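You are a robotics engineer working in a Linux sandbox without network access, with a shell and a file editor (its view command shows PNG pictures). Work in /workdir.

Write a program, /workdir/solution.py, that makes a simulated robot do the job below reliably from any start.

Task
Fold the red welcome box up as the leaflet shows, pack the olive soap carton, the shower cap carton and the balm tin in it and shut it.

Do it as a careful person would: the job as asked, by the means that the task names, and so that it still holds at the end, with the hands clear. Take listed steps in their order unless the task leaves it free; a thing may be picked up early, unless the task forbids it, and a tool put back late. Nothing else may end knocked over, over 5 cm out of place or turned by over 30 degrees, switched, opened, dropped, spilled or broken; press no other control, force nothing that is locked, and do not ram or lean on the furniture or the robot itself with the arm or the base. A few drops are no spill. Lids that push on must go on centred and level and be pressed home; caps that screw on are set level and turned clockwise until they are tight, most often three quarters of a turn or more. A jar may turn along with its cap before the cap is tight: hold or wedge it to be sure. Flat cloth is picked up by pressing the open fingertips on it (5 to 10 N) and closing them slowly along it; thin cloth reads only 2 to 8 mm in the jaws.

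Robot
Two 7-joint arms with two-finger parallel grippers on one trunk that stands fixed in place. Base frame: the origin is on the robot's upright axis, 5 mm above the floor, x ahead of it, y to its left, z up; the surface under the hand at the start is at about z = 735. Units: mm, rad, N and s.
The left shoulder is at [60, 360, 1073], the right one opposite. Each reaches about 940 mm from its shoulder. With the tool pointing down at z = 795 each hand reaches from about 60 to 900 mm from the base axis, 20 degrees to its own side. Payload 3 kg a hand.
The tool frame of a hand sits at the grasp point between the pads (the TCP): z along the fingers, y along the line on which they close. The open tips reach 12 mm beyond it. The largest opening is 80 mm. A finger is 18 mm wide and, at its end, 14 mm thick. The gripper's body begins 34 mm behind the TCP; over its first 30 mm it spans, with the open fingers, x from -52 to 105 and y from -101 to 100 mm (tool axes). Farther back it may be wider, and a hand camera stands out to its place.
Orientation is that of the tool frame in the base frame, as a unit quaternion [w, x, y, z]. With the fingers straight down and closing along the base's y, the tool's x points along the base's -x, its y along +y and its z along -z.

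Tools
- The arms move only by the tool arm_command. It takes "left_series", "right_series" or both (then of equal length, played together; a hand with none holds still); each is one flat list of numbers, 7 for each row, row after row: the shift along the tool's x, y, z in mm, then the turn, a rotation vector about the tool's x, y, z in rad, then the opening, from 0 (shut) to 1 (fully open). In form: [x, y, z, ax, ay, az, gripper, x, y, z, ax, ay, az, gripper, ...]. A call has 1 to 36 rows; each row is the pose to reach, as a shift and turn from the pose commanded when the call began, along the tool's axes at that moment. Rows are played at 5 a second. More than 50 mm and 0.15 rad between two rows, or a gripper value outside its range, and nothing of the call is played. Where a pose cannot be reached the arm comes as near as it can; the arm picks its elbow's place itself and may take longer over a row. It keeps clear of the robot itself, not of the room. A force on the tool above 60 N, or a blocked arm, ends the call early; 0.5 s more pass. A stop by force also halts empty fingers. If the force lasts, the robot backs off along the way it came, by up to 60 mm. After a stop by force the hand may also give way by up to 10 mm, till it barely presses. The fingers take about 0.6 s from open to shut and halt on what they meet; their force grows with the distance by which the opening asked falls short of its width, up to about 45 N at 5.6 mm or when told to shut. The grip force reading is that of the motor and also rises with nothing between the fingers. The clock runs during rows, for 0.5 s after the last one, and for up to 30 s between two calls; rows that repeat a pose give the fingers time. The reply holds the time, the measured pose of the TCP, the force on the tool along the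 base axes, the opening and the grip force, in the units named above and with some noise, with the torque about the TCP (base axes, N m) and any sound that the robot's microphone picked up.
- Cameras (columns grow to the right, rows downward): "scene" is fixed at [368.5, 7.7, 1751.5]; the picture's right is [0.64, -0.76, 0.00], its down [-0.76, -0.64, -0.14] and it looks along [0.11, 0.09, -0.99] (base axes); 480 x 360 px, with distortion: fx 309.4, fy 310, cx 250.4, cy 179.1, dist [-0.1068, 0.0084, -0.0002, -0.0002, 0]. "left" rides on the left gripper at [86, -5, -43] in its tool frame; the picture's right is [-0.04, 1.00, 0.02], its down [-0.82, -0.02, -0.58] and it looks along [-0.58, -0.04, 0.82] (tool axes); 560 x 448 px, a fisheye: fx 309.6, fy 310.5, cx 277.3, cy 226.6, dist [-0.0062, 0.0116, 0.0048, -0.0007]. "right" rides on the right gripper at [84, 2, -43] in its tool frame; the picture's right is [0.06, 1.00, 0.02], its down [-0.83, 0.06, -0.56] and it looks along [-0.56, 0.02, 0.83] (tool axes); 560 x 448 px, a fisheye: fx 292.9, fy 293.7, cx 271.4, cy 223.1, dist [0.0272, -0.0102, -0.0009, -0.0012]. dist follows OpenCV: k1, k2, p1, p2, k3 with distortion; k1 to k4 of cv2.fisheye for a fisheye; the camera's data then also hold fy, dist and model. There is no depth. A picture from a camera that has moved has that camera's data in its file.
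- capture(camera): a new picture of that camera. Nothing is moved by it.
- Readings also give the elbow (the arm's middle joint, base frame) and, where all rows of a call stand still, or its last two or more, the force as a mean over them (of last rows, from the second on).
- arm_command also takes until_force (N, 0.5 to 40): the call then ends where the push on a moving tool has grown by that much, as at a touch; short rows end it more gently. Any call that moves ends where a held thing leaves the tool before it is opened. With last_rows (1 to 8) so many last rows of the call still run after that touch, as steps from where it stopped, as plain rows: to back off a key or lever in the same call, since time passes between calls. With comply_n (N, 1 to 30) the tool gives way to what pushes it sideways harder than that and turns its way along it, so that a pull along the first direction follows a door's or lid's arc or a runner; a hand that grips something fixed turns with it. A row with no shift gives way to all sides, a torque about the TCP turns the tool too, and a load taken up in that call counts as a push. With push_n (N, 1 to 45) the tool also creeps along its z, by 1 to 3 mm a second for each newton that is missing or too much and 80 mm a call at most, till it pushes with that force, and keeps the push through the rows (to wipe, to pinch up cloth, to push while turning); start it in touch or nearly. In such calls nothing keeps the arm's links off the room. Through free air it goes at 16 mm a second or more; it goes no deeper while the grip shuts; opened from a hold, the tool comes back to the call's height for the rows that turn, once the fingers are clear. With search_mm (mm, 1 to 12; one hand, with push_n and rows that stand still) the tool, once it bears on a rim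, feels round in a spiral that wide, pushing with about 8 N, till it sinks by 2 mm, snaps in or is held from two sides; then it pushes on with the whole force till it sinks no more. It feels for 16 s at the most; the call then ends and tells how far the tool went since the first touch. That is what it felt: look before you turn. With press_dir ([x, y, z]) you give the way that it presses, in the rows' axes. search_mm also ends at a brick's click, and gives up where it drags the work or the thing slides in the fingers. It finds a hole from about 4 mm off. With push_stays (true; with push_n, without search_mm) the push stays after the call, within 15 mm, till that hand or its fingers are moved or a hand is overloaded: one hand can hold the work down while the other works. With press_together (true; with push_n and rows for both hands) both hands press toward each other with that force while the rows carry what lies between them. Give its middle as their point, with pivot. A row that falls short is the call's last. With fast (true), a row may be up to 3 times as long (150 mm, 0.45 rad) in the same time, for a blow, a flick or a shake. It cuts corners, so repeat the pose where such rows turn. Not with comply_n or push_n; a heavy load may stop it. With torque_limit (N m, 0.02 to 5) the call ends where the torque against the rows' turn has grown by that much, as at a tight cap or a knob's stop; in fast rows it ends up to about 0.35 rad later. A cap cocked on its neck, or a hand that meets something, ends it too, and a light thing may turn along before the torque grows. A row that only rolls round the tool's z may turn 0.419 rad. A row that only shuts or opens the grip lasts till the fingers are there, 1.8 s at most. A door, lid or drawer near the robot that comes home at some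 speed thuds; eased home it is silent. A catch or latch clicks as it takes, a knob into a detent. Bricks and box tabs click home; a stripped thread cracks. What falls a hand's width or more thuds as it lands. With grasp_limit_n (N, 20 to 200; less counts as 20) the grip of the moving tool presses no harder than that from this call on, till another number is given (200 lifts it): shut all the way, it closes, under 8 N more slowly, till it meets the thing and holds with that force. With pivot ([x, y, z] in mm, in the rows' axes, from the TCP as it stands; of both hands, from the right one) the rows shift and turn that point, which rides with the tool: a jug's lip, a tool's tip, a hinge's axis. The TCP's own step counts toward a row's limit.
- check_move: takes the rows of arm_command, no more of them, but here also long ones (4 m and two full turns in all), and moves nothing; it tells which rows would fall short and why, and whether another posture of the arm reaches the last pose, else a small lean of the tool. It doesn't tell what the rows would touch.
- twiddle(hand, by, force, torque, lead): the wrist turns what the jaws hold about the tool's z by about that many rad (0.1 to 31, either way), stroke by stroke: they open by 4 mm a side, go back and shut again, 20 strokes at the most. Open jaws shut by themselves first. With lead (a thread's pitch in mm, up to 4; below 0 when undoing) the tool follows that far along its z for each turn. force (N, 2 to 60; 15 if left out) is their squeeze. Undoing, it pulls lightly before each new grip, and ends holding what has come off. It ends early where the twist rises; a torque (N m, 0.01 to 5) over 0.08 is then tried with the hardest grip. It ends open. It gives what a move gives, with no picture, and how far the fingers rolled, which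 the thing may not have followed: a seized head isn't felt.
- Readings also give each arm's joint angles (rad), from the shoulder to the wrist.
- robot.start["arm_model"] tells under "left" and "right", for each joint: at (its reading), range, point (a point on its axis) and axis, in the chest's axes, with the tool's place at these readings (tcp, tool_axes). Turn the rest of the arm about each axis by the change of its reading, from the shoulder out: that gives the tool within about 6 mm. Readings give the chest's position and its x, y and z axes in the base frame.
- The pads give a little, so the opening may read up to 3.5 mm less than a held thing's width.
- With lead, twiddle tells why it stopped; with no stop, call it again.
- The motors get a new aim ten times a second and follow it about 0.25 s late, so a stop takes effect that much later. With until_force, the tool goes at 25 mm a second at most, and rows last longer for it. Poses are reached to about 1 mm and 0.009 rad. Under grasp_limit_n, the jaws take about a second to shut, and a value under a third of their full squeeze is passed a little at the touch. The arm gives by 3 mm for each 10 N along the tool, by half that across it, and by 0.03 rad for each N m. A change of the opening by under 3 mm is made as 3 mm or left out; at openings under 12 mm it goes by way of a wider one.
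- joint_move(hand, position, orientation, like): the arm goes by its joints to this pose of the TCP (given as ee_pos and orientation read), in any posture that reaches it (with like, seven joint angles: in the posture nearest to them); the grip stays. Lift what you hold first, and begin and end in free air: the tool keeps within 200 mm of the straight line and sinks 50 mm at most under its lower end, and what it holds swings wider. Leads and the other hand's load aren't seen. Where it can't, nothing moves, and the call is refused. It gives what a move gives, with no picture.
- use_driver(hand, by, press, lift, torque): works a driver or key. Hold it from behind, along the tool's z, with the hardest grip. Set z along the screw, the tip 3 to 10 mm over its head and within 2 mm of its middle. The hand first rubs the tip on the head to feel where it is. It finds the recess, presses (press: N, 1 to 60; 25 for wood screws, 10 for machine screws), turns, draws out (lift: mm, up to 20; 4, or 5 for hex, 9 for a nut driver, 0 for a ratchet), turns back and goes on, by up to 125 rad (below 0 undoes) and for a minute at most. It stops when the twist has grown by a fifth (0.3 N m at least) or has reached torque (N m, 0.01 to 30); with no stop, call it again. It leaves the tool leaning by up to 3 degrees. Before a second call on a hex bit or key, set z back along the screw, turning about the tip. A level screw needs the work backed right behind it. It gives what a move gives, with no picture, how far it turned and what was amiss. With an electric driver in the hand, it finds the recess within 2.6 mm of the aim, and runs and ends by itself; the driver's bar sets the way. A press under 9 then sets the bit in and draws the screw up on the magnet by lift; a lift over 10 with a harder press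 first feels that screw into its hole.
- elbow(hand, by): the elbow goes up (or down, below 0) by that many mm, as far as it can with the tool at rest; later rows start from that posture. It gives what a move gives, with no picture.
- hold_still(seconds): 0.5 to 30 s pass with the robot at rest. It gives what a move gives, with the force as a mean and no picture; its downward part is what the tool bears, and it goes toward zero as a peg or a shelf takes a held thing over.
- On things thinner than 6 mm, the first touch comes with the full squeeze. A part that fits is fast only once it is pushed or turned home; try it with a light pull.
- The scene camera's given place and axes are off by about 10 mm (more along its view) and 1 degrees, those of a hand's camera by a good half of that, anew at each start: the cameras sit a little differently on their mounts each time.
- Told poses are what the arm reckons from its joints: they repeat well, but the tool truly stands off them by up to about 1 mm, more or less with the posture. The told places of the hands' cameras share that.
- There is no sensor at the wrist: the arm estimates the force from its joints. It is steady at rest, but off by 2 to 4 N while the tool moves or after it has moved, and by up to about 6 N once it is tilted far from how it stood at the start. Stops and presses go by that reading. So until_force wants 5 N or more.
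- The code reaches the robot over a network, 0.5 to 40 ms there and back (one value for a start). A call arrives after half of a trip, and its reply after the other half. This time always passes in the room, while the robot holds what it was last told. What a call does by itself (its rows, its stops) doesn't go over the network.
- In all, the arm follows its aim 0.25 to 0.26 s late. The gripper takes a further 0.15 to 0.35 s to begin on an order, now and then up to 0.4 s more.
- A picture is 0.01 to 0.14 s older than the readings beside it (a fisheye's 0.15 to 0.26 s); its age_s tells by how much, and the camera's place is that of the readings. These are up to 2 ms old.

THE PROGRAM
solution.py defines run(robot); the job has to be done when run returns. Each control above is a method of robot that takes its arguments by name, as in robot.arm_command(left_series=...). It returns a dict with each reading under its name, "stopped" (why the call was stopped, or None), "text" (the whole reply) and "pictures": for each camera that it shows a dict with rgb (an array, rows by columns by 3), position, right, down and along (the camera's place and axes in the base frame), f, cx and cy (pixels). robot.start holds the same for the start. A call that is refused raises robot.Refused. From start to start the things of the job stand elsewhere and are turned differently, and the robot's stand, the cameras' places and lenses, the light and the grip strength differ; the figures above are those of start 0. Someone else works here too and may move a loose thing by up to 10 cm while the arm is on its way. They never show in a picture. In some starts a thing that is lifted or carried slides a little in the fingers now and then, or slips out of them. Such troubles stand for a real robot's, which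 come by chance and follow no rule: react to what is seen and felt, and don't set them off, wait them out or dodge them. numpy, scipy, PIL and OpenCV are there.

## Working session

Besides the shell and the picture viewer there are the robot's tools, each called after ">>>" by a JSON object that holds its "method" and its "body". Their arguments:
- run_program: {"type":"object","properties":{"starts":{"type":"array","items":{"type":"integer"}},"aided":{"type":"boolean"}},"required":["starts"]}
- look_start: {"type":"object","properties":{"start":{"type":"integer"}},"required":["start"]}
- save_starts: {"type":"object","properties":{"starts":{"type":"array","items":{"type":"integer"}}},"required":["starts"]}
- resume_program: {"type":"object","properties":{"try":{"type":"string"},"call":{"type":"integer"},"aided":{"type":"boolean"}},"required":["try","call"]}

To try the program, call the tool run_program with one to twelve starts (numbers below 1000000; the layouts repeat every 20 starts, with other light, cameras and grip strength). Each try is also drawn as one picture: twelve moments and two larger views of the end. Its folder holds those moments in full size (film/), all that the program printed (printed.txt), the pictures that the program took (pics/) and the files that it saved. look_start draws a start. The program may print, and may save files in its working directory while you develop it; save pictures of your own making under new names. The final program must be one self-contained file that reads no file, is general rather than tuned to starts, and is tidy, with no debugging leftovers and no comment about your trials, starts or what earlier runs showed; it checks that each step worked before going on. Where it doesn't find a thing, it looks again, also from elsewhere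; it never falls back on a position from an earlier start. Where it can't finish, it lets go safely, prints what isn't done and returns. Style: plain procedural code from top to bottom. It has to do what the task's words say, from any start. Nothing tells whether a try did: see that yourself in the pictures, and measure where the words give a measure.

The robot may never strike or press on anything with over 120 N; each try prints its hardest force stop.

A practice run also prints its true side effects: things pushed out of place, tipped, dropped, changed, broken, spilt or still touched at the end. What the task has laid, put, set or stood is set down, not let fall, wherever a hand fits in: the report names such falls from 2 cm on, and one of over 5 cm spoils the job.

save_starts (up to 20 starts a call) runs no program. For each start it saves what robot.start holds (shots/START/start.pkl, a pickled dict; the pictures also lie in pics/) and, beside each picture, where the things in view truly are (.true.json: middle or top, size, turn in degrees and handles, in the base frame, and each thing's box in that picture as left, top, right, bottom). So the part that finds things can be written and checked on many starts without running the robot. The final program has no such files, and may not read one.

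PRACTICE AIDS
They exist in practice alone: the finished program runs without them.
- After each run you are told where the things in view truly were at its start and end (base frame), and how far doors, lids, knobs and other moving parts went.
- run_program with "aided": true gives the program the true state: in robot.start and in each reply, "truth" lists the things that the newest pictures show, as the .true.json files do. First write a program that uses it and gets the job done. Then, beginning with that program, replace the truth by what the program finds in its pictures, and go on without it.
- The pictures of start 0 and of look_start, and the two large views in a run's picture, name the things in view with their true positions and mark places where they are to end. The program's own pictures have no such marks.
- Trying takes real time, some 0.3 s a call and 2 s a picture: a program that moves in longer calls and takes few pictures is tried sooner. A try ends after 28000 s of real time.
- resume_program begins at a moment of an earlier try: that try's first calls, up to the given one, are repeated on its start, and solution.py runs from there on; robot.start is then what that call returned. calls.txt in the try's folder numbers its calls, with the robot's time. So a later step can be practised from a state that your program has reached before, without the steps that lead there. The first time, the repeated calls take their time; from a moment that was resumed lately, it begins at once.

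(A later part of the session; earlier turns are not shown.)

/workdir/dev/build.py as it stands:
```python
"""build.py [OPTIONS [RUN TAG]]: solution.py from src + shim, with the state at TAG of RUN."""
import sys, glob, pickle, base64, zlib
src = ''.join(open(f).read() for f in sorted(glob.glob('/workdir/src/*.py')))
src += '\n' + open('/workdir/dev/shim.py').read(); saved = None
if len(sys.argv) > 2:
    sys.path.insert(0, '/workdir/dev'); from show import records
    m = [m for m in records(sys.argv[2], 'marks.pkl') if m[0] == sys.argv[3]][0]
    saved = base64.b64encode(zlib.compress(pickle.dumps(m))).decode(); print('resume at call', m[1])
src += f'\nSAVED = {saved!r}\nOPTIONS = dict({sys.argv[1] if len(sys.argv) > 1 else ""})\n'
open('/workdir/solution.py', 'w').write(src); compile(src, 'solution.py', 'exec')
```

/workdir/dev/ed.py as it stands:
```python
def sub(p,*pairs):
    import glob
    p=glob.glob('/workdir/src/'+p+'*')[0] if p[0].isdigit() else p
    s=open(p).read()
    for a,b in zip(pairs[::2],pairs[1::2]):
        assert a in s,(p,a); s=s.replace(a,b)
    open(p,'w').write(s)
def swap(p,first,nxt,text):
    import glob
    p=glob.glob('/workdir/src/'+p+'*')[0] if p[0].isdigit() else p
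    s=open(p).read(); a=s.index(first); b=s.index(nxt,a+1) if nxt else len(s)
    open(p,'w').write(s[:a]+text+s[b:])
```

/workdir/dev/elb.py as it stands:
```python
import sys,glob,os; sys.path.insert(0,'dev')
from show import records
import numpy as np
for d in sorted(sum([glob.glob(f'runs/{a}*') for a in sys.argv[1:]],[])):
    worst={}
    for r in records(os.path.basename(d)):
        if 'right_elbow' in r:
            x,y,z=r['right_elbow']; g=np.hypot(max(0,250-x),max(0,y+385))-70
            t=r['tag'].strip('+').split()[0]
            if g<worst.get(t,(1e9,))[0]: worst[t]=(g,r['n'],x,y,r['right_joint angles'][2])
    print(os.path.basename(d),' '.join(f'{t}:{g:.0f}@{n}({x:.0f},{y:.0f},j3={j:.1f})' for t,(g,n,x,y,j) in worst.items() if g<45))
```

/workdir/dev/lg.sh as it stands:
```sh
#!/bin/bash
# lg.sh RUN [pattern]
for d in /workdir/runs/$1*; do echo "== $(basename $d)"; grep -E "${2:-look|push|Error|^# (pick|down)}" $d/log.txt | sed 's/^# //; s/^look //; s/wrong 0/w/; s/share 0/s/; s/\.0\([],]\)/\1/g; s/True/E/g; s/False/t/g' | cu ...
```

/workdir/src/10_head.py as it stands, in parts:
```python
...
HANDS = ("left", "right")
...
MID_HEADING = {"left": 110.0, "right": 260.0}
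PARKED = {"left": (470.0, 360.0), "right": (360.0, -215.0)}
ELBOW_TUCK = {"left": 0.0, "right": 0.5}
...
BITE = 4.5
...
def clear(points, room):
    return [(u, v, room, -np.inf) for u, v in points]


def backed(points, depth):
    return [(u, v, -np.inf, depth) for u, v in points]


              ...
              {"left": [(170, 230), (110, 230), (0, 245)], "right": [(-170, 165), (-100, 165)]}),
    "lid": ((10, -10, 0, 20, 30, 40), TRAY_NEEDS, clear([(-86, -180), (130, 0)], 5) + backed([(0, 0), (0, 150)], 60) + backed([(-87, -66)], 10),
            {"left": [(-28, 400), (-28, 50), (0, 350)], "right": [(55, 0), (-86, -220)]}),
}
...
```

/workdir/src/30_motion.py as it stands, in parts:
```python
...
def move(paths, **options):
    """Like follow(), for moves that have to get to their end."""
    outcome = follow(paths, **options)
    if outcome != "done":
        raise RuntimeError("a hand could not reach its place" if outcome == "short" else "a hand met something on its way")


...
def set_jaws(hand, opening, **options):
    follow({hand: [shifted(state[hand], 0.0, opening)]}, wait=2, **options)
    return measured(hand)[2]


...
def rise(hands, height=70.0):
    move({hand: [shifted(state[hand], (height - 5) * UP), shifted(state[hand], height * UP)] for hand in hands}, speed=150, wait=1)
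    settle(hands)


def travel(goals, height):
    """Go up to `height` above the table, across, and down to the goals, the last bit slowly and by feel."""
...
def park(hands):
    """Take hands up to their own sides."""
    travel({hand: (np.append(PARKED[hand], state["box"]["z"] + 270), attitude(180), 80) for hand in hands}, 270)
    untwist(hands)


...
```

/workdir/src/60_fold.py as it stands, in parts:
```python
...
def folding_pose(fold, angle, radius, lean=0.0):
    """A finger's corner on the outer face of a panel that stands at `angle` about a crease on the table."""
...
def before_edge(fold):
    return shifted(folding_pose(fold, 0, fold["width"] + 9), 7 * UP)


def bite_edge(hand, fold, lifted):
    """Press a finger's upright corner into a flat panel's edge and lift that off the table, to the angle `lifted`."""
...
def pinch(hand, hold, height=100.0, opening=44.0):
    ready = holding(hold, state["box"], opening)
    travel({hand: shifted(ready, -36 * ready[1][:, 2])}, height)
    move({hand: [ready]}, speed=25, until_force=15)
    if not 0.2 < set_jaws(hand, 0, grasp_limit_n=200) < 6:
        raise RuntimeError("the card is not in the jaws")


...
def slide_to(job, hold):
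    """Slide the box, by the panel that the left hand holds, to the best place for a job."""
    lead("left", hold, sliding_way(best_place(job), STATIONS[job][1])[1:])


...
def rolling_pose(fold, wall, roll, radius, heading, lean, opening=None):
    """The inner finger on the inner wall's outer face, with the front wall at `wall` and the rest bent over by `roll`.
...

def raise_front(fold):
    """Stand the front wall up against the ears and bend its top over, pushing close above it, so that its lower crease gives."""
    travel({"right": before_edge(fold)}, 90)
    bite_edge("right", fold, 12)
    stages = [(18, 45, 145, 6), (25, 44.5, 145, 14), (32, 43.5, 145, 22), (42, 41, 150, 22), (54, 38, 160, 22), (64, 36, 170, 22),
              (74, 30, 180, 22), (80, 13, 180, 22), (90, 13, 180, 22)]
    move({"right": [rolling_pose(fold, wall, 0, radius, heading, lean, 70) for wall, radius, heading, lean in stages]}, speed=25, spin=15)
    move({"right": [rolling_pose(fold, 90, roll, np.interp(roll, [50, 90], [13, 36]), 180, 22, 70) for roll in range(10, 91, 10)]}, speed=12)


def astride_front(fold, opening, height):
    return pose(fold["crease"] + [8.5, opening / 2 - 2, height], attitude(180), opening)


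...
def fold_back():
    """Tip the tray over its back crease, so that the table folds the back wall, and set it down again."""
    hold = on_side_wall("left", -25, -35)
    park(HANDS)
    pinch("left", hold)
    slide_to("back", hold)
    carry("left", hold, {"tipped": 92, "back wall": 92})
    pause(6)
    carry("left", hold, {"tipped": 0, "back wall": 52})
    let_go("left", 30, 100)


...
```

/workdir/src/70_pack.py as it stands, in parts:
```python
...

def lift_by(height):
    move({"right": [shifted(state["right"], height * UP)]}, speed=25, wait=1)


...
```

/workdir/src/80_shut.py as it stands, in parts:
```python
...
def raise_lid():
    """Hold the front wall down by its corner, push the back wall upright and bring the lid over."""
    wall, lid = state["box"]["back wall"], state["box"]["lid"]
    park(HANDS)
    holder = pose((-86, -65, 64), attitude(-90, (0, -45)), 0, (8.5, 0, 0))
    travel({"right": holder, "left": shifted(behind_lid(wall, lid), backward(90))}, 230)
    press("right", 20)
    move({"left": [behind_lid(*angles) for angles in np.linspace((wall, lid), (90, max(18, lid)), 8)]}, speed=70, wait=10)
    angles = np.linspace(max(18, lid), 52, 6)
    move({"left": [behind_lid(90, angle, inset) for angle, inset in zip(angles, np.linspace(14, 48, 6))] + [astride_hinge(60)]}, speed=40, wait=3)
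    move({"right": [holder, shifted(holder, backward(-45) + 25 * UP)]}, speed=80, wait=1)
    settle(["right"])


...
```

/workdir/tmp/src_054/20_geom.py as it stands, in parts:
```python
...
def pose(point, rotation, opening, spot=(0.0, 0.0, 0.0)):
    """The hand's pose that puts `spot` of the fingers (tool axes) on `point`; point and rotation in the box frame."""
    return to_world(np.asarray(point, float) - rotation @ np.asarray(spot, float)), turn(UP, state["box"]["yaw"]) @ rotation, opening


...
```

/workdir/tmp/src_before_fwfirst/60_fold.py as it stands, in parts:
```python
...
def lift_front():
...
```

```bash
cd /workdir && python3 - <<'E'
import sys; sys.path.insert(0,'dev')
from ed import *
sub('10', '"right": (360.0, -215.0)', '"right": (480.0, -160.0)',
 'clear([(-86, -180), (130, 0)], 5) + backed([(0, 0), (0, 150)], 60) + backed([(-87, -66)], 10)',
 'clear([(86, -120), (130, 0)], 5) + clear([(188, -110)], -20) + backed([(0, 0), (0, 150)], 60) + backed([(-87, -66)], 0)', '[(55, 0), (-86, -220)]', '[(55, 0), (0, -180)]')
sub('60', '''    park(HANDS)
    pinch("left", hold)
    slide_to("back"''', '''    park(HANDS)
    rise(["right"], 200)
    pinch("left", hold)
    slide_to("back"''')
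sub('80', 'pose((-86, -65, 64)', 'pose((86, -65, 64)')
E
G=1 python3 dev/show.py 058 | grep -A14 -m1 "FW[2-9]" | cut -c1-130
```

```text
140 t253 l(87.3,37.2,29.8)F(1,7,2) R(-1.7,-213.5,6.8)F(3,-8,1) FW3 WT2 IW2
141 t254 l(87.3,37.1,29.7)F(1,6,1) R(-1.6,-213.3,12.4)F(2,-7,-1) FW4 WT3 IW3
142 t256 R(-1.0,-212.6,18.0)F(1,-5,0) box(0,3,0,0) FW6 WT5 IW4
143 t256 R(-1.2,-212.5,19.6)F(2,-5,0)
144 t257 l(87.2,36.7,29.6)F(1,7,2) R(-1.3,-207.2,27.6)F(1,-8,4) FW10 WT10 IW9
145 t258 l(86.9,36.5,29.8)F(2,6,1) R(-1.5,-199.8,33.5)F(1,-6,4) FW14 WT14 IW12
146 t260 l(86.8,36.3,29.7)F(0,6,2) R(-0.3,-191.3,39.9)F(1,-5,4) box(0,2,0,0) FW18 WT19 IW14
147 t261 l(86.9,35.8,29.8)F(1,6,2) R(2.9,-182.3,49.2)F(-1,-6,3) WT27 IW13
148 t262 R(9.2,-169.0,56.8)F(2,-2,1)w69.7 box(0,-1,0,0) FW2 WT9 IW-1
149 t263 R(15.1,-159.0,62.1)F(3,-2,3)
150 t264 R(21.6,-146.8,65.9)F(1,-1,2)
151 t265 R(27.7,-134.0,66.7)F(1,-1,4)
152 t266 R(27.7,-125.1,55.7)F(1,-1,4)
153 t267 R(27.9,-113.9,52.2)F(2,-3,2)
154 t268 R(27.9,-109.9,52.9)F(2,-1,2)
```

```bash
cd /workdir && python3 - <<'E'
import sys; sys.path.insert(0,'dev')
from ed import *
swap('60', 'def raise_front', 'def astride_front', '''def lift_front(fold, final):
    stages = [(18, 45, 145, 6), (25, 44.5, 145, 14), (32, 43.5, 145, 22), (40, 42, 150, 22), (54, 38, 160, 22), (64, 36, 170, 22),
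              (74, 30, 180, 22), (80, 13, 180, 22), (90, 13, 180, 22)]
    bite_edge("right", fold, 12)
    move({"right": [rolling_pose(fold, wall, 0, radius, heading, lean, 70) for wall, radius, heading, lean in stages if wall <= final]}, speed=25, spin=15)


def raise_front(fold):
    """Stand the front wall up against the ears and bend its top over, pushing close above it, so that its lower crease gives.

    A first small lift leaves the edge off the table, so that the fingertip gets under it for the second.
    """
    travel({"right": before_edge(fold)}, 90)
    lift_front(dict(fold), 40)
    travel({"right": before_edge(fold)}, 30)
    lift_front(fold, 90)
    move({"right": [rolling_pose(fold, 90, roll, np.interp(roll, [50, 90], [13, 36]), 180, 22, 70) for roll in range(10, 91, 10)]}, speed=12)


''')
E
for s in 40 52; do python3 dev/show.py 057_start$s fold_front+ | cut -c1-150 | sed -n '11,14p'; done; dev/lg.sh 057_start4[35] "inhand|lies|down|pick" | cut -c1-130; grep -h "^# item" runs/057*/log.txt | awk '{print $3, $4}' | sort -k1,1 -k2,2n | awk '{a[$1]=a[$1]" "int($2)} END{for(k in a) print k, a[k]}'
```

```text
187 t396 R(0.1,-213.9,2.9)F(0,-5,2) box(0,3,0,0)
188 t399 R(-0.8,-207.4,23.7)F(-1,-3,0) box(0,3,-1,0) FW8 WT19 IW4
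189 t406 R(28.6,-108.3,58.1)F(0,-2,2) box(-1,2,-1,0) FW56 WT73 IW11
190 t412 R(28.5,-65.1,47.2)F(0,-5,6) box(-1,3,-1,0) S-85 FE+98 FE-113 FW91 WT76 IW8
149 t311 R(-0.9,-214.2,-0.5)F(1,-7,2) box(1,3,0,0)
150 t315 R(-1.4,-209.5,20.0)F(-1,-5,2) box(0,3,0,0) FW7 WT17 IW4
151 t321 R(28.6,-109.1,54.3)F(1,-3,6) box(-1,2,0,0) FE+89 FE-89 FW86 WT18
152 t327 l(88.5,40.3,29.3)F(3,16,0) R(30.8,-72.8,46.2)F(-2,-21,12)w68.4 box(1,10,-1,0) S-82 FE+117 FE-99 FW92 WT55 IW16
== 057_start43
243 set_tray_down
set_tray_down w.039 s.87 0.88 x=479(-1,-1) y=140(0,+1) yaw=-10(0,0) BW=39(+1,0) tipped=0 FL=66(+4,+3)
pick {'heading': 274.7, 'width': 58.9, 'opening': 76.9, 'room': 9, 'place': [428.1, -37.6], 'height': 11.6}
down [-1.78326223  2.4552396  10.93287014] 59.4
lies oliv [1. 1.]
pick {'heading': 178.2, 'width': 58.8, 'opening': 76.8, 'room': 9, 'place': [399.8, -100.8], 'height': 11.9}
inhand 3598 [ 2.2  2.2 -5. ] 77.0 0.0
inhand 2440 [16.   3.1 -5. ] 61.9 0.0
inhand 3741 [ 1.8  3.7 -5. ] 61.9 0.0
inhand 2429 [16.   3.4 -5. ] 61.0 0.0
inhand 3760 [ 1.4  3.4 -5. ] 61.0 0.1
inhand 3842 [ 1.1  3.  -5. ] 59.9 0.2
down [-52.10636232   1.32675549  10.633158  ] 60.2
lies oliv [1. 1.]
lies show [1. 1.]
pick {'heading': 165.2, 'width': 42.8, 'opening': 60.8, 'room': 9, 'place': [393.8, -194.8], 'height': 12.9}
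down [50.36965063  2.71581673 12.23303831] 39.5
lies oliv [1. 1.]
lies show [1. 1.]
lies balm [1.   0.98]
== 057_start45
238 set_tray_down
set_tray_down w.037 s.85 0.85 x=580(+2,0) y=-7(+3,+2) yaw=0 BW=39(+2,+1) tipped=0 FL=66(+4,+5)
pick {'heading': 104.3, 'width': 38.1, 'opening': 56.1, 'room': 9, 'place': [733.9, -162.1], 'height': 12.2}
down [-1.52148094  2.22922868 11.40251384] 38.5
lies oliv [1. 1.]
pick {'heading': 212.3, 'width': 58.8, 'opening': 76.8, 'room': 9, 'place': [643.5, -165.9], 'height': 11.0}
inhand 2907 [ 6.3 -1.4 -5. ] 76.4 0.0
inhand 2070 [18.6 -1.5 -5. ] 62.4 0.1
inhand 2908 [ 6.4 -0.7 -5. ] 62.4 0.1
inhand 2069 [19.6 -1.4 -5. ] 61.5 0.1
inhand 2931 [ 5.9 -0.3 -5. ] 61.5 0.2
inhand 2086 [19.4 -1.3 -5. ] 60.5 0.0
inhand 2862 [ 7.   0.2 -5. ] 60.5 0.1
inhand 2904 [ 7.5  0.4 -5. ] 59.9 1.3
down [-52.26194659   2.33127116  10.60306581] 59.9
lies oliv [1. 1.]
lies show [1. 1.]
pick {'heading': 169.4, 'width': 45.1, 'opening': 63.1, 'room': 9, 'place': [575.7, -178.2], 'height': 11.1}
down [49.40716612  2.46259156 10.20270582] 44.0
lies oliv [1. 1.]
lies show [1. 1.]
lies balm [1. 1.]
balm  0 0 0 1 1 1 1 1 1 1 1 1 2 2 2 2 2 2 2 2 2 3 3 3 3 3 4 4 4 4 4 4 4 5 5 9 19 55
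show  0 0 0 2 2 2 2 2 2 3 3 3 3 3 3 3 4 4 5 5 6 7 7 7 7 8 8 8 11 20 23 29 31 32 36 105 168 170
oliv  0 2 3 4 4 4 5 5 6 6 7 10 11 16 16 17 19 20 20 22 22 24 24 24 31 38 41 51 61 62 68 74 76 83 87 104 108 134
```

```bash
cd /workdir && python3 - <<'E'
import sys; sys.path.insert(0,'dev')
from ed import *
swap('60', 'def lift_front', 'def astride_front', '''def loosen_front(fold):
    """Lift the front wall by its edge till its crease gives a little, so that the edge stays off the table for a fingertip to get under it."""
    travel({"right": before_edge(fold)}, 90)
    bite_edge("right", fold, 12)
    move({"right": [folding_pose(fold, angle, fold["width"] - np.interp(angle, [12, 45], [BITE, 3])) for angle in range(15, 44, 4)]}, speed=25)


def raise_front(fold):
    """Stand the front wall up against the ears and bend its top over, pushing close above it, so that its lower crease gives."""
    travel({"right": before_edge(fold)}, 40)
    bite_edge("right", fold, 12)
    stages = [(18, 45, 145, 6), (25, 44.5, 145, 14), (32, 43.5, 145, 22), (42, 41, 150, 22), (54, 38, 160, 22), (64, 36, 170, 22),
              (74, 30, 180, 22), (80, 13, 180, 22), (90, 13, 180, 22)]
    move({"right": [rolling_pose(fold, wall, 0, radius, heading, lean, 70) for wall, radius, heading, lean in stages]}, speed=25, spin=15)
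    move({"right": [rolling_pose(fold, 90, roll, np.interp(roll, [50, 90], [13, 36]), 180, 22, 70) for roll in range(10, 91, 10)]}, speed=12)


''')
sub('60', '    raise_front(fold)\n', '    loosen_front(dict(fold))\n    raise_front(fold)\n')
sub('70', '''        park(HANDS)
        grip = seek''', '''        park(HANDS)
        zero_jaws()
        grip = seek''', 'def lift_by', '''def zero_jaws():
    """Shut the empty jaws once: they move by whole millimetres from where they last gripped."""
    set_jaws("right", 0, grasp_limit_n=200)
    set_jaws("right", 80)


def lift_by''')
E
sed -i 's/g=np.hypot(max(0,250-x),max(0,y+385))-70/g=min(np.hypot(max(0,250-x),max(0,y+385))-70,y+450)/' dev/elb.py; python3 dev/build.py "tolerate=8"
```

```text
(no output)
```

>>> {"method": "run_program", "body": {"starts": [48,55,42,47,50,65,72], "aided": true}}

```text
start 48: the program ran to its end; ended at 557 s after 265 calls; force stops 2, the hardest at 69 N; side effects: none; picture: runs/059_start48/film.png
truly, at the start (base frame, mm): red welcome box middle [686.0, 209.0, 741.0], turned 158.0 degrees; olive soap carton middle [622.0, -186.0, 754.0], turned -103.0 degrees; red welcome box inside top [685.0, 207.0, 742.0], turned 158.0 degrees; shower cap carton middle [533.0, -172.0, 752.0], turned 102.0 degrees; balm tin middle [707.0, -176.0, 752.0], turned -24.0 degrees; red welcome box right front ear middle [618.0, 337.0, 741.0], turned to -0.0 degrees (shut 90.0, open 0.0); toiletries tray middle [617.0, -174.0, 745.0], turned -102.0 degrees; red welcome box right side middle [582.0, 252.0, 741.0], turned to -0.0 degrees (shut 90.0, open 0.0); red welcome box front wall middle [721.0, 294.0, 741.0], turned to -0.0 degrees (shut 90.0, open 0.0); red welcome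 box wall top middle [732.0, 321.0, 741.0], turned to -0.0 degrees (shut 90.0, open 0.0); red welcome box inner wall middle [743.0, 347.0, 741.0], turned to -0.0 degrees (shut 90.0, open 0.0); red welcome box right back ear middle [547.0, 167.0, 741.0], turned to 0.0 degrees (shut 90.0, open 0.0); red welcome box lid flap middle [586.0, -33.0, 741.0], turned to 0.0 degrees (shut 90.0, open 0.0); fire extinguisher middle [764.0, -517.0, 906.0], turned 167.0 degrees; red welcome box back wall middle [651.0, 124.0, 741.0], turned to -0.0 degrees (shut 90.0, open 0.0); red welcome box right lid wing middle [523.0, 79.0, 741.0], turned to 0.0 degrees (shut 90.0, open 0.0)
truly, at the end (base frame, mm): red welcome box middle [595.0, 163.0, 741.0], turned 27.0 degrees; olive soap carton middle [622.0, -186.0, 754.0], turned -103.0 degrees; red welcome box inside top [594.0, 165.0, 742.0], turned 27.0 degrees; shower cap carton middle [533.0, -172.0, 752.0], turned 102.0 degrees; balm tin middle [707.0, -176.0, 752.0], turned -24.0 degrees; red welcome box left side middle [514.0, 122.0, 766.0], turned to 79.9 degrees (shut 90.0, open 0.0); red welcome box right back ear middle [622.0, 249.0, 771.0], turned to 85.9 degrees (shut 90.0, open 0.0); red welcome box right side middle [676.0, 204.0, 766.0], turned to 80.5 degrees (shut 90.0, open 0.0); red welcome box left front ear middle [569.0, 77.0, 771.0], turned to 86.5 degrees (shut 90.0, open 0.0); red welcome box left back ear middle [509.0, 193.0, 771.0], turned to 85.4 degrees (shut 90.0, open 0.0); red welcome box inner wall middle [629.0, 94.0, 799.0], turned to 71.9 degrees (shut 90.0, open 0.0); red welcome box right front ear middle [680.0, 132.0, 771.0], turned to 85.8 degrees (shut 90.0, open 0.0); red welcome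 box wall top middle [639.0, 75.0, 785.0], turned to 28.6 degrees (shut 90.0, open 0.0); red welcome box right lid wing middle [603.0, 371.0, 741.0], turned to 0.4 degrees (shut 90.0, open 0.0); red welcome box back wall middle [553.0, 245.0, 741.0], turned to -0.0 degrees (shut 90.0, open 0.0); red welcome box front wall middle [632.0, 89.0, 761.0], turned to 52.0 degrees (shut 90.0, open 0.0)
truly, parts that move: red welcome box right front ear turns from 90 (shut) to 0 (open) degrees: -0 at the start, -1.5 to 151.1 on the way, 85.8 at the end; red welcome box right side turns from 90 (shut) to 0 (open) degrees: -0 at the start, -0 to 135.1 on the way, 80.5 at the end; red welcome box front wall turns from 90 (shut) to 0 (open) degrees: -0 at the start, -0 to 91.6 on the way, 52 at the end; red welcome box wall top turns from 90 (shut) to 0 (open) degrees: -0 at the start, -0.9 to 65.4 on the way, 28.6 at the end; red welcome box inner wall turns from 90 (shut) to 0 (open) degrees: -0 at the start, -0.5 to 121.9 on the way, 71.9 at the end; red welcome box right back ear turns from 90 (shut) to 0 (open) degrees: 0 at the start, -1.5 to 152.5 on the way, 85.9 at the end; red welcome box lid flap turns from 90 (shut) to 0 (open) degrees: 0 at the start, 0 to 0 on the way, 0 at the end; red welcome box back wall turns from 90 (shut) to 0 (open) degrees: -0 at the start, -0.9 to 0.6 on the way, -0 at the end
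Not yet done: fold and lock the front wall
Trouble when trying to fold and lock the front wall: a hand met something on its way
Not yet done: fold and lock the front wall
Trouble when trying to fold and lock the front wall: a hand met something on its way
Not yet done: fold and lock the front wall
Left undone: fold and lock the front wall, crease the back wall, fold the lid's flap, fold the lid's wings, stand the box on its base, pack the toiletries, shut the lid

start 55: the program ran to its end; ended at 411 s after 202 calls; force stops 0; side effects: none; picture: runs/059_start55/film.png
truly, at the start (base frame, mm): red welcome box middle [671.0, 201.0, 732.0], turned 120.0 degrees; olive soap carton middle [601.0, -223.0, 744.0], turned 107.0 degrees; red welcome box inside top [670.0, 200.0, 733.0], turned 120.0 degrees; shower cap carton middle [521.0, -228.0, 743.0], turned 121.0 degrees; balm tin middle [660.0, -186.0, 744.0], turned 142.0 degrees; red welcome box right back ear middle [535.0, 251.0, 732.0], turned to 0.0 degrees (shut 90.0, open 0.0); red welcome box back wall middle [592.0, 154.0, 732.0], turned to -0.0 degrees (shut 90.0, open 0.0); red welcome box right lid wing middle [463.0, 195.0, 732.0], turned to 0.0 degrees (shut 90.0, open 0.0); red welcome box right side middle [614.0, 298.0, 732.0], turned to 0.0 degrees (shut 90.0, open 0.0); red welcome box lid middle [517.0, 110.0, 732.0], turned to -0.0 degrees (shut 90.0, open 0.0); red welcome box lid flap middle [446.0, 68.0, 732.0], turned to 0.0 degrees (shut 90.0, open 0.0); red welcome box right front ear middle [694.0, 344.0, 732.0], turned to -0.0 degrees (shut 90.0, open 0.0); toiletries tray middle [604.0, -207.0, 736.0], turned -78.0 degrees; red welcome box left back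 ear middle [649.0, 58.0, 732.0], turned to 0.0 degrees (shut 90.0, open 0.0); red welcome box left lid wing middle [565.0, 21.0, 732.0], turned to 0.0 degrees (shut 90.0, open 0.0); red welcome box front wall middle [751.0, 248.0, 732.0], turned to -0.0 degrees (shut 90.0, open 0.0)
truly, at the end (base frame, mm): red welcome box middle [566.0, 111.0, 732.0], turned -10.0 degrees; olive soap carton middle [601.0, -223.0, 744.0], turned 107.0 degrees; red welcome box inside top [567.0, 113.0, 733.0], turned -10.0 degrees; shower cap carton middle [521.0, -228.0, 743.0], turned 121.0 degrees; balm tin middle [660.0, -186.0, 744.0], turned 142.0 degrees; red welcome box right lid wing middle [692.0, 246.0, 807.0], turned to 0.2 degrees (shut 90.0, open 0.0); red welcome box lid flap middle [603.0, 323.0, 858.0], turned to -0.0 degrees (shut 90.0, open 0.0); red welcome box lid middle [592.0, 261.0, 805.0], turned to -0.2 degrees (shut 90.0, open 0.0); red welcome box right side middle [651.0, 96.0, 757.0], turned to 90.5 degrees (shut 90.0, open 0.0); red welcome box right back ear middle [634.0, 165.0, 757.0], turned to 86.9 degrees (shut 90.0, open 0.0); red welcome box wall top middle [556.0, 48.0, 783.0], turned to 88.9 degrees (shut 90.0, open 0.0); red welcome box back wall middle [581.0, 196.0, 748.0], turned to 40.6 degrees (shut 90.0, open 0.0); red welcome box inner wall middle [556.0, 52.0, 758.0], turned to 90.3 degrees (shut 90.0, open 0.0); red welcome box front wall middle [555.0, 45.0, 757.0], turned to 89.4 degrees (shut 90.0, open 0.0); red welcome box left back ear middle [520.0, 185.0, 758.0], turned to 85.4 degrees (shut 90.0, open 0.0); red welcome box left lid wing middle [493.0, 280.0, 807.0], turned to 0.0 degrees (shut 90.0, open 0.0)
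truly, parts that move: red welcome box right back ear turns from 90 (shut) to 0 (open) degrees: 0 at the start, -2 to 152.5 on the way, 86.9 at the end; red welcome box back wall turns from 90 (shut) to 0 (open) degrees: -0 at the start, -1.2 to 90.5 on the way, 40.6 at the end; red welcome box right lid wing turns from 90 (shut) to 0 (open) degrees: 0 at the start, 0 to 0.2 on the way, 0.2 at the end; red welcome box right side turns from 90 (shut) to 0 (open) degrees: 0 at the start, -0.1 to 135.4 on the way, 90.5 at the end; red welcome box lid turns from 90 (shut) to 0 (open) degrees: -0 at the start, -0.7 to 1.1 on the way, -0.2 at the end; red welcome box lid flap turns from 90 (shut) to 0 (open) degrees: 0 at the start, 0 to 0 on the way, -0 at the end; red welcome box right front ear turns from 90 (shut) to 0 (open) degrees: -0 at the start, -2 to 152.3 on the way, 89.6 at the end; red welcome box left back ear turns from 90 (shut) to 0 (open) degrees: 0 at the start, -1.2 to 150.4 on the way, 85.4 at the end
Trouble when trying to crease the back wall: a hand could not reach its place
Not yet done: crease the back wall
Trouble when trying to crease the back wall: a hand could not reach its place
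Trouble when trying to crease the back wall: a hand met something on its way
Not yet done: crease the back wall
Trouble when trying to crease the back wall: a hand could not reach its place
Trouble when trying to crease the back wall: a hand could not reach its place
Not yet done: crease the back wall
Left undone: crease the back wall, fold the lid's flap, fold the lid's wings, stand the box on its base, pack the toiletries, shut the lid

start 42: the program ran to its end; ended at 415 s after 204 calls; force stops 0; side effects: none; picture: runs/059_start42/film.png
truly, at the start (base frame, mm): red welcome box middle [559.0, 136.0, 750.0], turned -15.0 degrees; olive soap carton middle [500.0, -95.0, 763.0], turned -144.0 degrees; red welcome box inside top [559.0, 138.0, 752.0], turned -15.0 degrees; shower cap carton middle [443.0, -150.0, 762.0], turned -64.0 degrees; balm tin middle [441.0, -223.0, 762.0], turned -102.0 degrees; toiletries tray middle [460.0, -159.0, 755.0], turned 158.0 degrees; red welcome box left side middle [450.0, 165.0, 750.0], turned to -0.0 degrees (shut 90.0, open 0.0); red welcome box back wall middle [582.0, 225.0, 750.0], turned to -0.0 degrees (shut 90.0, open 0.0); red welcome box left back ear middle [474.0, 254.0, 750.0], turned to 0.0 degrees (shut 90.0, open 0.0); red welcome box inner wall middle [520.0, -8.0, 750.0], turned to -0.0 degrees (shut 90.0, open 0.0); red welcome box front wall middle [535.0, 47.0, 750.0], turned to -0.0 degrees (shut 90.0, open 0.0); red welcome box left front ear middle [427.0, 75.0, 750.0], turned to -0.0 degrees (shut 90.0, open 0.0); red welcome box lid middle [604.0, 310.0, 750.0], turned to -0.0 degrees (shut 90.0, open 0.0); red welcome box left lid wing middle [507.0, 338.0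, 750.0], turned to 0.0 degrees (shut 90.0, open 0.0); red welcome box wall top middle [528.0, 19.0, 750.0], turned to -0.0 degrees (shut 90.0, open 0.0); fire extinguisher middle [611.0, -519.0, 914.0], turned 169.0 degrees
truly, at the end (base frame, mm): red welcome box middle [465.0, 255.0, 750.0], turned 15.0 degrees; olive soap carton middle [500.0, -95.0, 763.0], turned -144.0 degrees; red welcome box inside top [465.0, 257.0, 752.0], turned 15.0 degrees; shower cap carton middle [443.0, -150.0, 762.0], turned -64.0 degrees; balm tin middle [441.0, -223.0, 762.0], turned -102.0 degrees; red welcome box left side middle [381.0, 234.0, 776.0], turned to 89.2 degrees (shut 90.0, open 0.0); red welcome box left back ear middle [393.0, 304.0, 776.0], turned to 86.4 degrees (shut 90.0, open 0.0); red welcome box right lid wing middle [517.0, 457.0, 750.0], turned to 0.5 degrees (shut 90.0, open 0.0); red welcome box right back ear middle [506.0, 333.0, 776.0], turned to 85.5 degrees (shut 90.0, open 0.0); red welcome box wall top middle [481.0, 194.0, 801.0], turned to 88.8 degrees (shut 90.0, open 0.0); red welcome box lid middle [420.0, 429.0, 750.0], turned to -0.0 degrees (shut 90.0, open 0.0); red welcome box right side middle [549.0, 277.0, 776.0], turned to 89.2 degrees (shut 90.0, open 0.0); red welcome box inner wall middle [480.0, 197.0, 776.0], turned to 90.4 degrees (shut 90.0, open 0.0); red welcome box front wall middle [482.0, 191.0, 776.0], turned to 89.4 degrees (shut 90.0, open 0.0); red welcome box back wall middle [442.0, 345.0, 750.0], turned to -0.0 degrees (shut 90.0, open 0.0); red welcome box left lid wing middle [322.0, 406.0, 750.0], turned to 0.4 degrees (shut 90.0, open 0.0)
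truly, parts that move: red welcome box left side turns from 90 (shut) to 0 (open) degrees: -0 at the start, -0 to 133.5 on the way, 89.2 at the end; red welcome box back wall turns from 90 (shut) to 0 (open) degrees: -0 at the start, -0.6 to 0.2 on the way, -0 at the end; red welcome box left back ear turns from 90 (shut) to 0 (open) degrees: 0 at the start, 0 to 152.8 on the way, 86.4 at the end; red welcome box inner wall turns from 90 (shut) to 0 (open) degrees: -0 at the start, -0 to 108.6 on the way, 90.4 at the end; red welcome box front wall turns from 90 (shut) to 0 (open) degrees: -0 at the start, -0 to 91.4 on the way, 89.4 at the end; red welcome box left front ear turns from 90 (shut) to 0 (open) degrees: -0 at the start, -0 to 150.5 on the way, 89.6 at the end; red welcome box lid turns from 90 (shut) to 0 (open) degrees: -0 at the start, -0.1 to 0.2 on the way, -0 at the end; red welcome box left lid wing turns from 90 (shut) to 0 (open) degrees: 0 at the start, 0 to 0.4 on the way, 0.4 at the end
Trouble when trying to crease the back wall: a hand met something on its way
Not yet done: crease the back wall
Trouble when trying to crease the back wall: a hand met something on its way
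Not yet done: crease the back wall
Trouble when trying to crease the back wall: a hand met something on its way
Not yet done: crease the back wall
Left undone: crease the back wall, fold the lid's flap, fold the lid's wings, stand the box on its base, pack the toiletries, shut the lid

start 47: the program ran to its end; ended at 811 s after 382 calls; force stops 0; side effects: none; picture: runs/059_start47/film.png
truly, at the start (base frame, mm): red welcome box middle [574.0, 186.0, 736.0], turned 154.0 degrees; olive soap carton middle [487.0, -168.0, 748.0], turned -112.0 degrees; red welcome box inside top [573.0, 185.0, 738.0], turned 154.0 degrees; shower cap carton middle [396.0, -194.0, 748.0], turned 30.0 degrees; balm tin middle [559.0, -169.0, 748.0], turned -10.0 degrees; red welcome box front wall middle [614.0, 269.0, 736.0], turned to -0.0 degrees (shut 90.0, open 0.0); red welcome box wall top middle [626.0, 295.0, 736.0], turned to -0.0 degrees (shut 90.0, open 0.0); red welcome box inner wall middle [638.0, 321.0, 736.0], turned to -0.0 degrees (shut 90.0, open 0.0); red welcome box right front ear middle [513.0, 318.0, 736.0], turned to -0.0 degrees (shut 90.0, open 0.0); red welcome box left front ear middle [715.0, 221.0, 736.0], turned to -0.0 degrees (shut 90.0, open 0.0); red welcome box right side middle [473.0, 234.0, 736.0], turned to -0.0 degrees (shut 90.0, open 0.0); red welcome box left side middle [675.0, 138.0, 736.0], turned to -0.0 degrees (shut 90.0, open 0.0); toiletries tray middle [473.0, -183.0, 741.0], turned -98.0 degrees; red welcome box back wall middle [534.0, 103.0, 736.0], turned to -0.0 degrees (shut 90.0, open 0.0); red welcome box right back ear middle [433.0, 152.0, 736.0], turned to 0.0 degrees (shut 90.0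, open 0.0); red welcome box left back ear middle [635.0, 55.0, 736.0], turned to 0.0 degrees (shut 90.0, open 0.0)
truly, at the end (base frame, mm): red welcome box wall top middle [508.0, -17.0, 787.0], turned to 89.0 degrees (shut 90.0, open 0.0); red welcome box left lid wing middle [438.0, 64.0, 767.0], turned to 89.3 degrees (shut 90.0, open 0.0); red welcome box left side middle [433.0, 60.0, 762.0], turned to 89.5 degrees (shut 90.0, open 0.0); red welcome box back wall middle [529.0, 113.0, 762.0], turned to 87.6 degrees (shut 90.0, open 0.0); red welcome box front wall middle [508.0, -20.0, 762.0], turned to 89.4 degrees (shut 90.0, open 0.0); red welcome box inner wall middle [509.0, -13.0, 762.0], turned to 90.2 degrees (shut 90.0, open 0.0); red welcome box right lid wing middle [600.0, 37.0, 767.0], turned to 89.7 degrees (shut 90.0, open 0.0); red welcome box lid flap middle [510.0, -8.0, 763.0], turned to 86.0 degrees (shut 90.0, open 0.0); red welcome box lid middle [520.0, 53.0, 786.0], turned to 93.7 degrees (shut 90.0, open 0.0); red welcome box right side middle [604.0, 32.0, 762.0], turned to 90.3 degrees (shut 90.0, open 0.0); toiletries tray middle [469.0, -195.0, 741.0], turned -100.0 degrees; box leaflet middle [811.0, 10.0, 867.0], turned -113.0 degrees; yellow t-shirt middle [786.0, 467.0, 763.0], its own corners (two of the hem, then the upper outer ends) [[727.0, 495.0, 736.0], [740.0, 404.0, 736.0], [765.0, 372.0, 736.0], [757.0, 555.0, 736.0]], the middle of its top edge [880.0, 429.0, 737.0], 20% lying open
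truly, parts that move: red welcome box front wall turns from 90 (shut) to 0 (open) degrees: -0 at the start, -0 to 91.6 on the way, 89.4 at the end; red welcome box wall top turns from 90 (shut) to 0 (open) degrees: -0 at the start, -0 to 98.5 on the way, 89 at the end; red welcome box inner wall turns from 90 (shut) to 0 (open) degrees: -0 at the start, -0 to 108.7 on the way, 90.2 at the end; red welcome box right front ear turns from 90 (shut) to 0 (open) degrees: -0 at the start, -2.3 to 152.2 on the way, 89.6 at the end; red welcome box left front ear turns from 90 (shut) to 0 (open) degrees: -0 at the start, -0.7 to 153 on the way, 89.6 at the end; red welcome box right side turns from 90 (shut) to 0 (open) degrees: -0 at the start, -0 to 135.6 on the way, 90.3 at the end; red welcome box left side turns from 90 (shut) to 0 (open) degrees: -0 at the start, -0 to 134.2 on the way, 89.5 at the end; red welcome box back wall turns from 90 (shut) to 0 (open) degrees: -0 at the start, -0.6 to 90.6 on the way, 87.6 at the end
Trouble when trying to crease the back wall: a hand met something on its way
Not yet done: crease the back wall

start 50: the program ran to its end; ended at 406 s after 201 calls; force stops 0; side effects: none; picture: runs/059_start50/film.png
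truly, at the start (base frame, mm): red welcome box middle [517.0, 195.0, 732.0], turned -177.0 degrees; olive soap carton middle [429.0, -197.0, 744.0], turned -143.0 degrees; red welcome box inside top [517.0, 193.0, 733.0], turned -177.0 degrees; shower cap carton middle [500.0, -209.0, 743.0], turned -141.0 degrees; balm tin middle [368.0, -137.0, 743.0], turned -124.0 degrees; red welcome box right side middle [405.0, 190.0, 732.0], turned to -0.0 degrees (shut 90.0, open 0.0); red welcome box front wall middle [513.0, 287.0, 732.0], turned to -0.0 degrees (shut 90.0, open 0.0); red welcome box right front ear middle [401.0, 282.0, 732.0], turned to -0.0 degrees (shut 90.0, open 0.0); red welcome box wall top middle [512.0, 316.0, 732.0], turned to -0.0 degrees (shut 90.0, open 0.0); red welcome box back wall middle [521.0, 103.0, 732.0], turned to -0.0 degrees (shut 90.0, open 0.0); red welcome box right back ear middle [410.0, 98.0, 732.0], turned to 0.0 degrees (shut 90.0, open 0.0); fire extinguisher middle [619.0, -464.0, 895.0], turned 173.0 degrees; red welcome box inner wall middle [510.0, 345.0, 732.0], turned to -0.0 degrees (shut 90.0, open 0.0); red welcome box left side middle [629.0, 200.0, 732.0], turned to -0.0 degrees (shut 90.0, open 0.0); red welcome box left front ear middle [625.0, 293.0, 732.0], turned to -0.0 degrees (shut 90.0, open 0.0); red welcome box left back ear middle [633.0, 109.0, 732.0], turned to 0.0 degrees (shut 90.0, open 0.0)
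truly, at the end (base frame, mm): red welcome box middle [470.0, 164.0, 732.0], turned 15.0 degrees; olive soap carton middle [429.0, -197.0, 744.0], turned -143.0 degrees; red welcome box inside top [470.0, 166.0, 733.0], turned 15.0 degrees; shower cap carton middle [500.0, -209.0, 743.0], turned -141.0 degrees; balm tin middle [368.0, -137.0, 743.0], turned -124.0 degrees; red welcome box left side middle [387.0, 142.0, 757.0], turned to 89.2 degrees (shut 90.0, open 0.0); red welcome box left back ear middle [397.0, 212.0, 758.0], turned to 86.3 degrees (shut 90.0, open 0.0); red welcome box right lid wing middle [521.0, 367.0, 732.0], turned to 0.6 degrees (shut 90.0, open 0.0); red welcome box right back ear middle [510.0, 242.0, 758.0], turned to 86.9 degrees (shut 90.0, open 0.0); red welcome box wall top middle [487.0, 103.0, 783.0], turned to 88.7 degrees (shut 90.0, open 0.0); red welcome box right side middle [554.0, 187.0, 757.0], turned to 89.2 degrees (shut 90.0, open 0.0); red welcome box lid middle [424.0, 338.0, 732.0], turned to -0.0 degrees (shut 90.0, open 0.0); red welcome box inner wall middle [486.0, 107.0, 758.0], turned to 90.5 degrees (shut 90.0, open 0.0); red welcome box front wall middle [488.0, 100.0, 757.0], turned to 89.4 degrees (shut 90.0, open 0.0); red welcome box back wall middle [447.0, 254.0, 732.0], turned to 0.0 degrees (shut 90.0, open 0.0); red welcome box left lid wing middle [326.0, 314.0, 732.0], turned to 0.5 degrees (shut 90.0, open 0.0)
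truly, parts that move: red welcome box right side turns from 90 (shut) to 0 (open) degrees: -0 at the start, -0.1 to 135.3 on the way, 89.2 at the end; red welcome box front wall turns from 90 (shut) to 0 (open) degrees: -0 at the start, -0 to 91.6 on the way, 89.4 at the end; red welcome box right front ear turns from 90 (shut) to 0 (open) degrees: -0 at the start, -1.9 to 152.1 on the way, 89.6 at the end; red welcome box wall top turns from 90 (shut) to 0 (open) degrees: -0 at the start, -0.3 to 91.8 on the way, 88.7 at the end; red welcome box back wall turns from 90 (shut) to 0 (open) degrees: -0 at the start, -0.3 to 0.2 on the way, 0 at the end; red welcome box right back ear turns from 90 (shut) to 0 (open) degrees: 0 at the start, -1.9 to 153.7 on the way, 86.9 at the end; red welcome box inner wall turns from 90 (shut) to 0 (open) degrees: -0 at the start, -0 to 108.6 on the way, 90.5 at the end; red welcome box left side turns from 90 (shut) to 0 (open) degrees: -0 at the start, -0 to 134.2 on the way, 89.2 at the end
Trouble when trying to crease the back wall: a hand met something on its way
Not yet done: crease the back wall
Trouble when trying to crease the back wall: a hand met something on its way
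Not yet done: crease the back wall
Trouble when trying to crease the back wall: a hand met something on its way
Not yet done: crease the back wall
Left undone: crease the back wall, fold the lid's flap, fold the lid's wings, stand the box on its base, pack the toiletries, shut the lid

start 65: the program ran to its end; ended at 851 s after 402 calls; force stops 0; side effects: none; picture: runs/059_start65/film.png
truly, at the start (base frame, mm): red welcome box middle [571.0, 240.0, 732.0], turned -6.0 degrees; olive soap carton middle [733.0, -164.0, 744.0], turned -75.0 degrees; red welcome box inside top [571.0, 241.0, 734.0], turned -6.0 degrees; shower cap carton middle [643.0, -167.0, 744.0], turned 122.0 degrees; balm tin middle [574.0, -179.0, 744.0], turned -84.0 degrees; toiletries tray middle [652.0, -172.0, 737.0], turned 85.0 degrees; red welcome box left side middle [460.0, 252.0, 732.0], turned to -0.0 degrees (shut 90.0, open 0.0); fire extinguisher middle [736.0, -398.0, 899.0], turned 173.0 degrees; red welcome box left front ear middle [449.0, 160.0, 732.0], turned to -0.0 degrees (shut 90.0, open 0.0); red welcome box front wall middle [561.0, 148.0, 732.0], turned to -0.0 degrees (shut 90.0, open 0.0); red welcome box wall top middle [557.0, 119.0, 732.0], turned to -0.0 degrees (shut 90.0, open 0.0); red welcome box left back ear middle [470.0, 343.0, 732.0], turned to 0.0 degrees (shut 90.0, open 0.0); red welcome box inner wall middle [554.0, 91.0, 732.0], turned to -0.0 degrees (shut 90.0, open 0.0); red welcome box back wall middle [581.0, 331.0, 732.0], turned to -0.0 degrees (shut 90.0, open 0.0); red welcome box right side middle [682.0, 227.0, 732.0], turned to -0.0 degrees (shut 90.0, open 0.0); red welcome box right front ear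 middle [672.0, 135.0, 732.0], turned to -0.0 degrees (shut 90.0, open 0.0)
truly, at the end (base frame, mm): red welcome box left lid wing middle [476.0, 19.0, 763.0], turned to 89.8 degrees (shut 90.0, open 0.0); red welcome box left side middle [471.0, 16.0, 758.0], turned to 89.3 degrees (shut 90.0, open 0.0); red welcome box wall top middle [560.0, -45.0, 783.0], turned to 89.2 degrees (shut 90.0, open 0.0); red welcome box right lid wing middle [640.0, 24.0, 763.0], turned to 89.6 degrees (shut 90.0, open 0.0); red welcome box right side middle [644.0, 21.0, 758.0], turned to 90.1 degrees (shut 90.0, open 0.0); red welcome box back wall middle [556.0, 85.0, 758.0], turned to 89.1 degrees (shut 90.0, open 0.0); red welcome box lid middle [558.0, 24.0, 782.0], turned to 91.7 degrees (shut 90.0, open 0.0); box leaflet middle [838.0, 166.0, 863.0], turned -93.0 degrees; red welcome box lid flap middle [559.0, -37.0, 760.0], turned to 88.3 degrees (shut 90.0, open 0.0); red welcome box front wall middle [560.0, -48.0, 758.0], turned to 89.4 degrees (shut 90.0, open 0.0); red welcome box inner wall middle [560.0, -41.0, 758.0], turned to 90.0 degrees (shut 90.0, open 0.0); toiletries tray middle [653.0, -171.0, 737.0], turned 85.0 degrees
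truly, parts that move: red welcome box left side turns from 90 (shut) to 0 (open) degrees: -0 at the start, -0 to 135 on the way, 89.3 at the end; red welcome box left front ear turns from 90 (shut) to 0 (open) degrees: -0 at the start, -1.4 to 151.4 on the way, 89.6 at the end; red welcome box front wall turns from 90 (shut) to 0 (open) degrees: -0 at the start, -0 to 91.8 on the way, 89.4 at the end; red welcome box wall top turns from 90 (shut) to 0 (open) degrees: -0 at the start, -0 to 98 on the way, 89.2 at the end; red welcome box left back ear turns from 90 (shut) to 0 (open) degrees: 0 at the start, -1.4 to 152.2 on the way, 89.8 at the end; red welcome box inner wall turns from 90 (shut) to 0 (open) degrees: -0 at the start, -0 to 107.2 on the way, 90 at the end; red welcome box back wall turns from 90 (shut) to 0 (open) degrees: -0 at the start, -0.6 to 90.5 on the way, 89.1 at the end; red welcome box right side turns from 90 (shut) to 0 (open) degrees: -0 at the start, -0 to 134.4 on the way, 90.1 at the end

start 72: the program ran to its end; ended at 752 s after 357 calls; force stops 0; side effects: none; picture: runs/059_start72/film.png
truly, at the start (base frame, mm): red welcome box middle [492.0, 163.0, 746.0], turned 23.0 degrees; olive soap carton middle [653.0, -167.0, 759.0], turned -97.0 degrees; red welcome box inside top [491.0, 165.0, 748.0], turned 23.0 degrees; shower cap carton middle [581.0, -144.0, 758.0], turned -100.0 degrees; balm tin middle [502.0, -152.0, 758.0], turned -158.0 degrees; red welcome box right back ear middle [560.0, 291.0, 746.0], turned to 0.0 degrees (shut 90.0, open 0.0); red welcome box right side middle [595.0, 207.0, 746.0], turned to -0.0 degrees (shut 90.0, open 0.0); red welcome box back wall middle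 [456.0, 248.0, 746.0], turned to -0.0 degrees (shut 90.0, open 0.0); red welcome box right lid wing middle [514.0, 370.0, 746.0], turned to 0.0 degrees (shut 90.0, open 0.0); red welcome box right front ear middle [631.0, 121.0, 746.0], turned to -0.0 degrees (shut 90.0, open 0.0); red welcome box lid middle [422.0, 328.0, 746.0], turned to -0.0 degrees (shut 90.0, open 0.0); red welcome box front wall middle [528.0, 78.0, 746.0], turned to -0.0 degrees (shut 90.0, open 0.0); red welcome box wall top middle [539.0, 51.0, 746.0], turned to -0.0 degrees (shut 90.0, open 0.0); red welcome box left back ear middle [353.0, 204.0, 746.0], turned to 0.0 degrees (shut 90.0, open 0.0); red welcome box left side middle [389.0, 120.0, 746.0], turned to -0.0 degrees (shut 90.0, open 0.0); red welcome box inner wall middle [550.0, 25.0, 746.0], turned to -0.0 degrees (shut 90.0, open 0.0)
truly, at the end (base frame, mm): red welcome box right back ear middle [609.0, 95.0, 771.0], turned to 89.5 degrees (shut 90.0, open 0.0); red welcome box left lid wing middle [469.0, 36.0, 777.0], turned to 89.3 degrees (shut 90.0, open 0.0); red welcome box left side middle [464.0, 31.0, 772.0], turned to 89.4 degrees (shut 90.0, open 0.0); red welcome box wall top middle [551.0, -32.0, 797.0], turned to 89.7 degrees (shut 90.0, open 0.0); red welcome box right lid wing middle [633.0, 36.0, 777.0], turned to 90.4 degrees (shut 90.0, open 0.0); red welcome box right side middle [637.0, 31.0, 772.0], turned to 90.5 degrees (shut 90.0, open 0.0); red welcome box back wall middle [551.0, 99.0, 772.0], turned to 87.6 degrees (shut 90.0, open 0.0); red welcome box lid middle [551.0, 38.0, 796.0], turned to 93.4 degrees (shut 90.0, open 0.0); red welcome box lid flap middle [551.0, -24.0, 774.0], turned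 to 86.2 degrees (shut 90.0, open 0.0); red welcome box front wall middle [551.0, -36.0, 772.0], turned to 89.4 degrees (shut 90.0, open 0.0); red welcome box inner wall middle [551.0, -28.0, 772.0], turned to 89.6 degrees (shut 90.0, open 0.0); box leaflet middle [841.0, 159.0, 877.0], turned -78.0 degrees; toiletries tray middle [577.0, -175.0, 751.0], turned 98.0 degrees
truly, parts that move: red welcome box right back ear turns from 90 (shut) to 0 (open) degrees: 0 at the start, -1.7 to 152.3 on the way, 89.5 at the end; red welcome box right side turns from 90 (shut) to 0 (open) degrees: -0 at the start, -0 to 135.2 on the way, 90.5 at the end; red welcome box back wall turns from 90 (shut) to 0 (open) degrees: -0 at the start, -0.5 to 90.5 on the way, 87.6 at the end; red welcome box right lid wing turns from 90 (shut) to 0 (open) degrees: 0 at the start, 0 to 154.6 on the way, 90.4 at the end; red welcome box right front ear turns from 90 (shut) to 0 (open) degrees: -0 at the start, -1.7 to 152.1 on the way, 89.6 at the end; red welcome box lid turns from 90 (shut) to 0 (open) degrees: -0 at the start, -0.4 to 93.5 on the way, 93.4 at the end; red welcome box front wall turns from 90 (shut) to 0 (open) degrees: -0 at the start, -0 to 91.5 on the way, 89.4 at the end; red welcome box wall top turns from 90 (shut) to 0 (open) degrees: -0 at the start, -0.2 to 97.4 on the way, 89.7 at the end
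```

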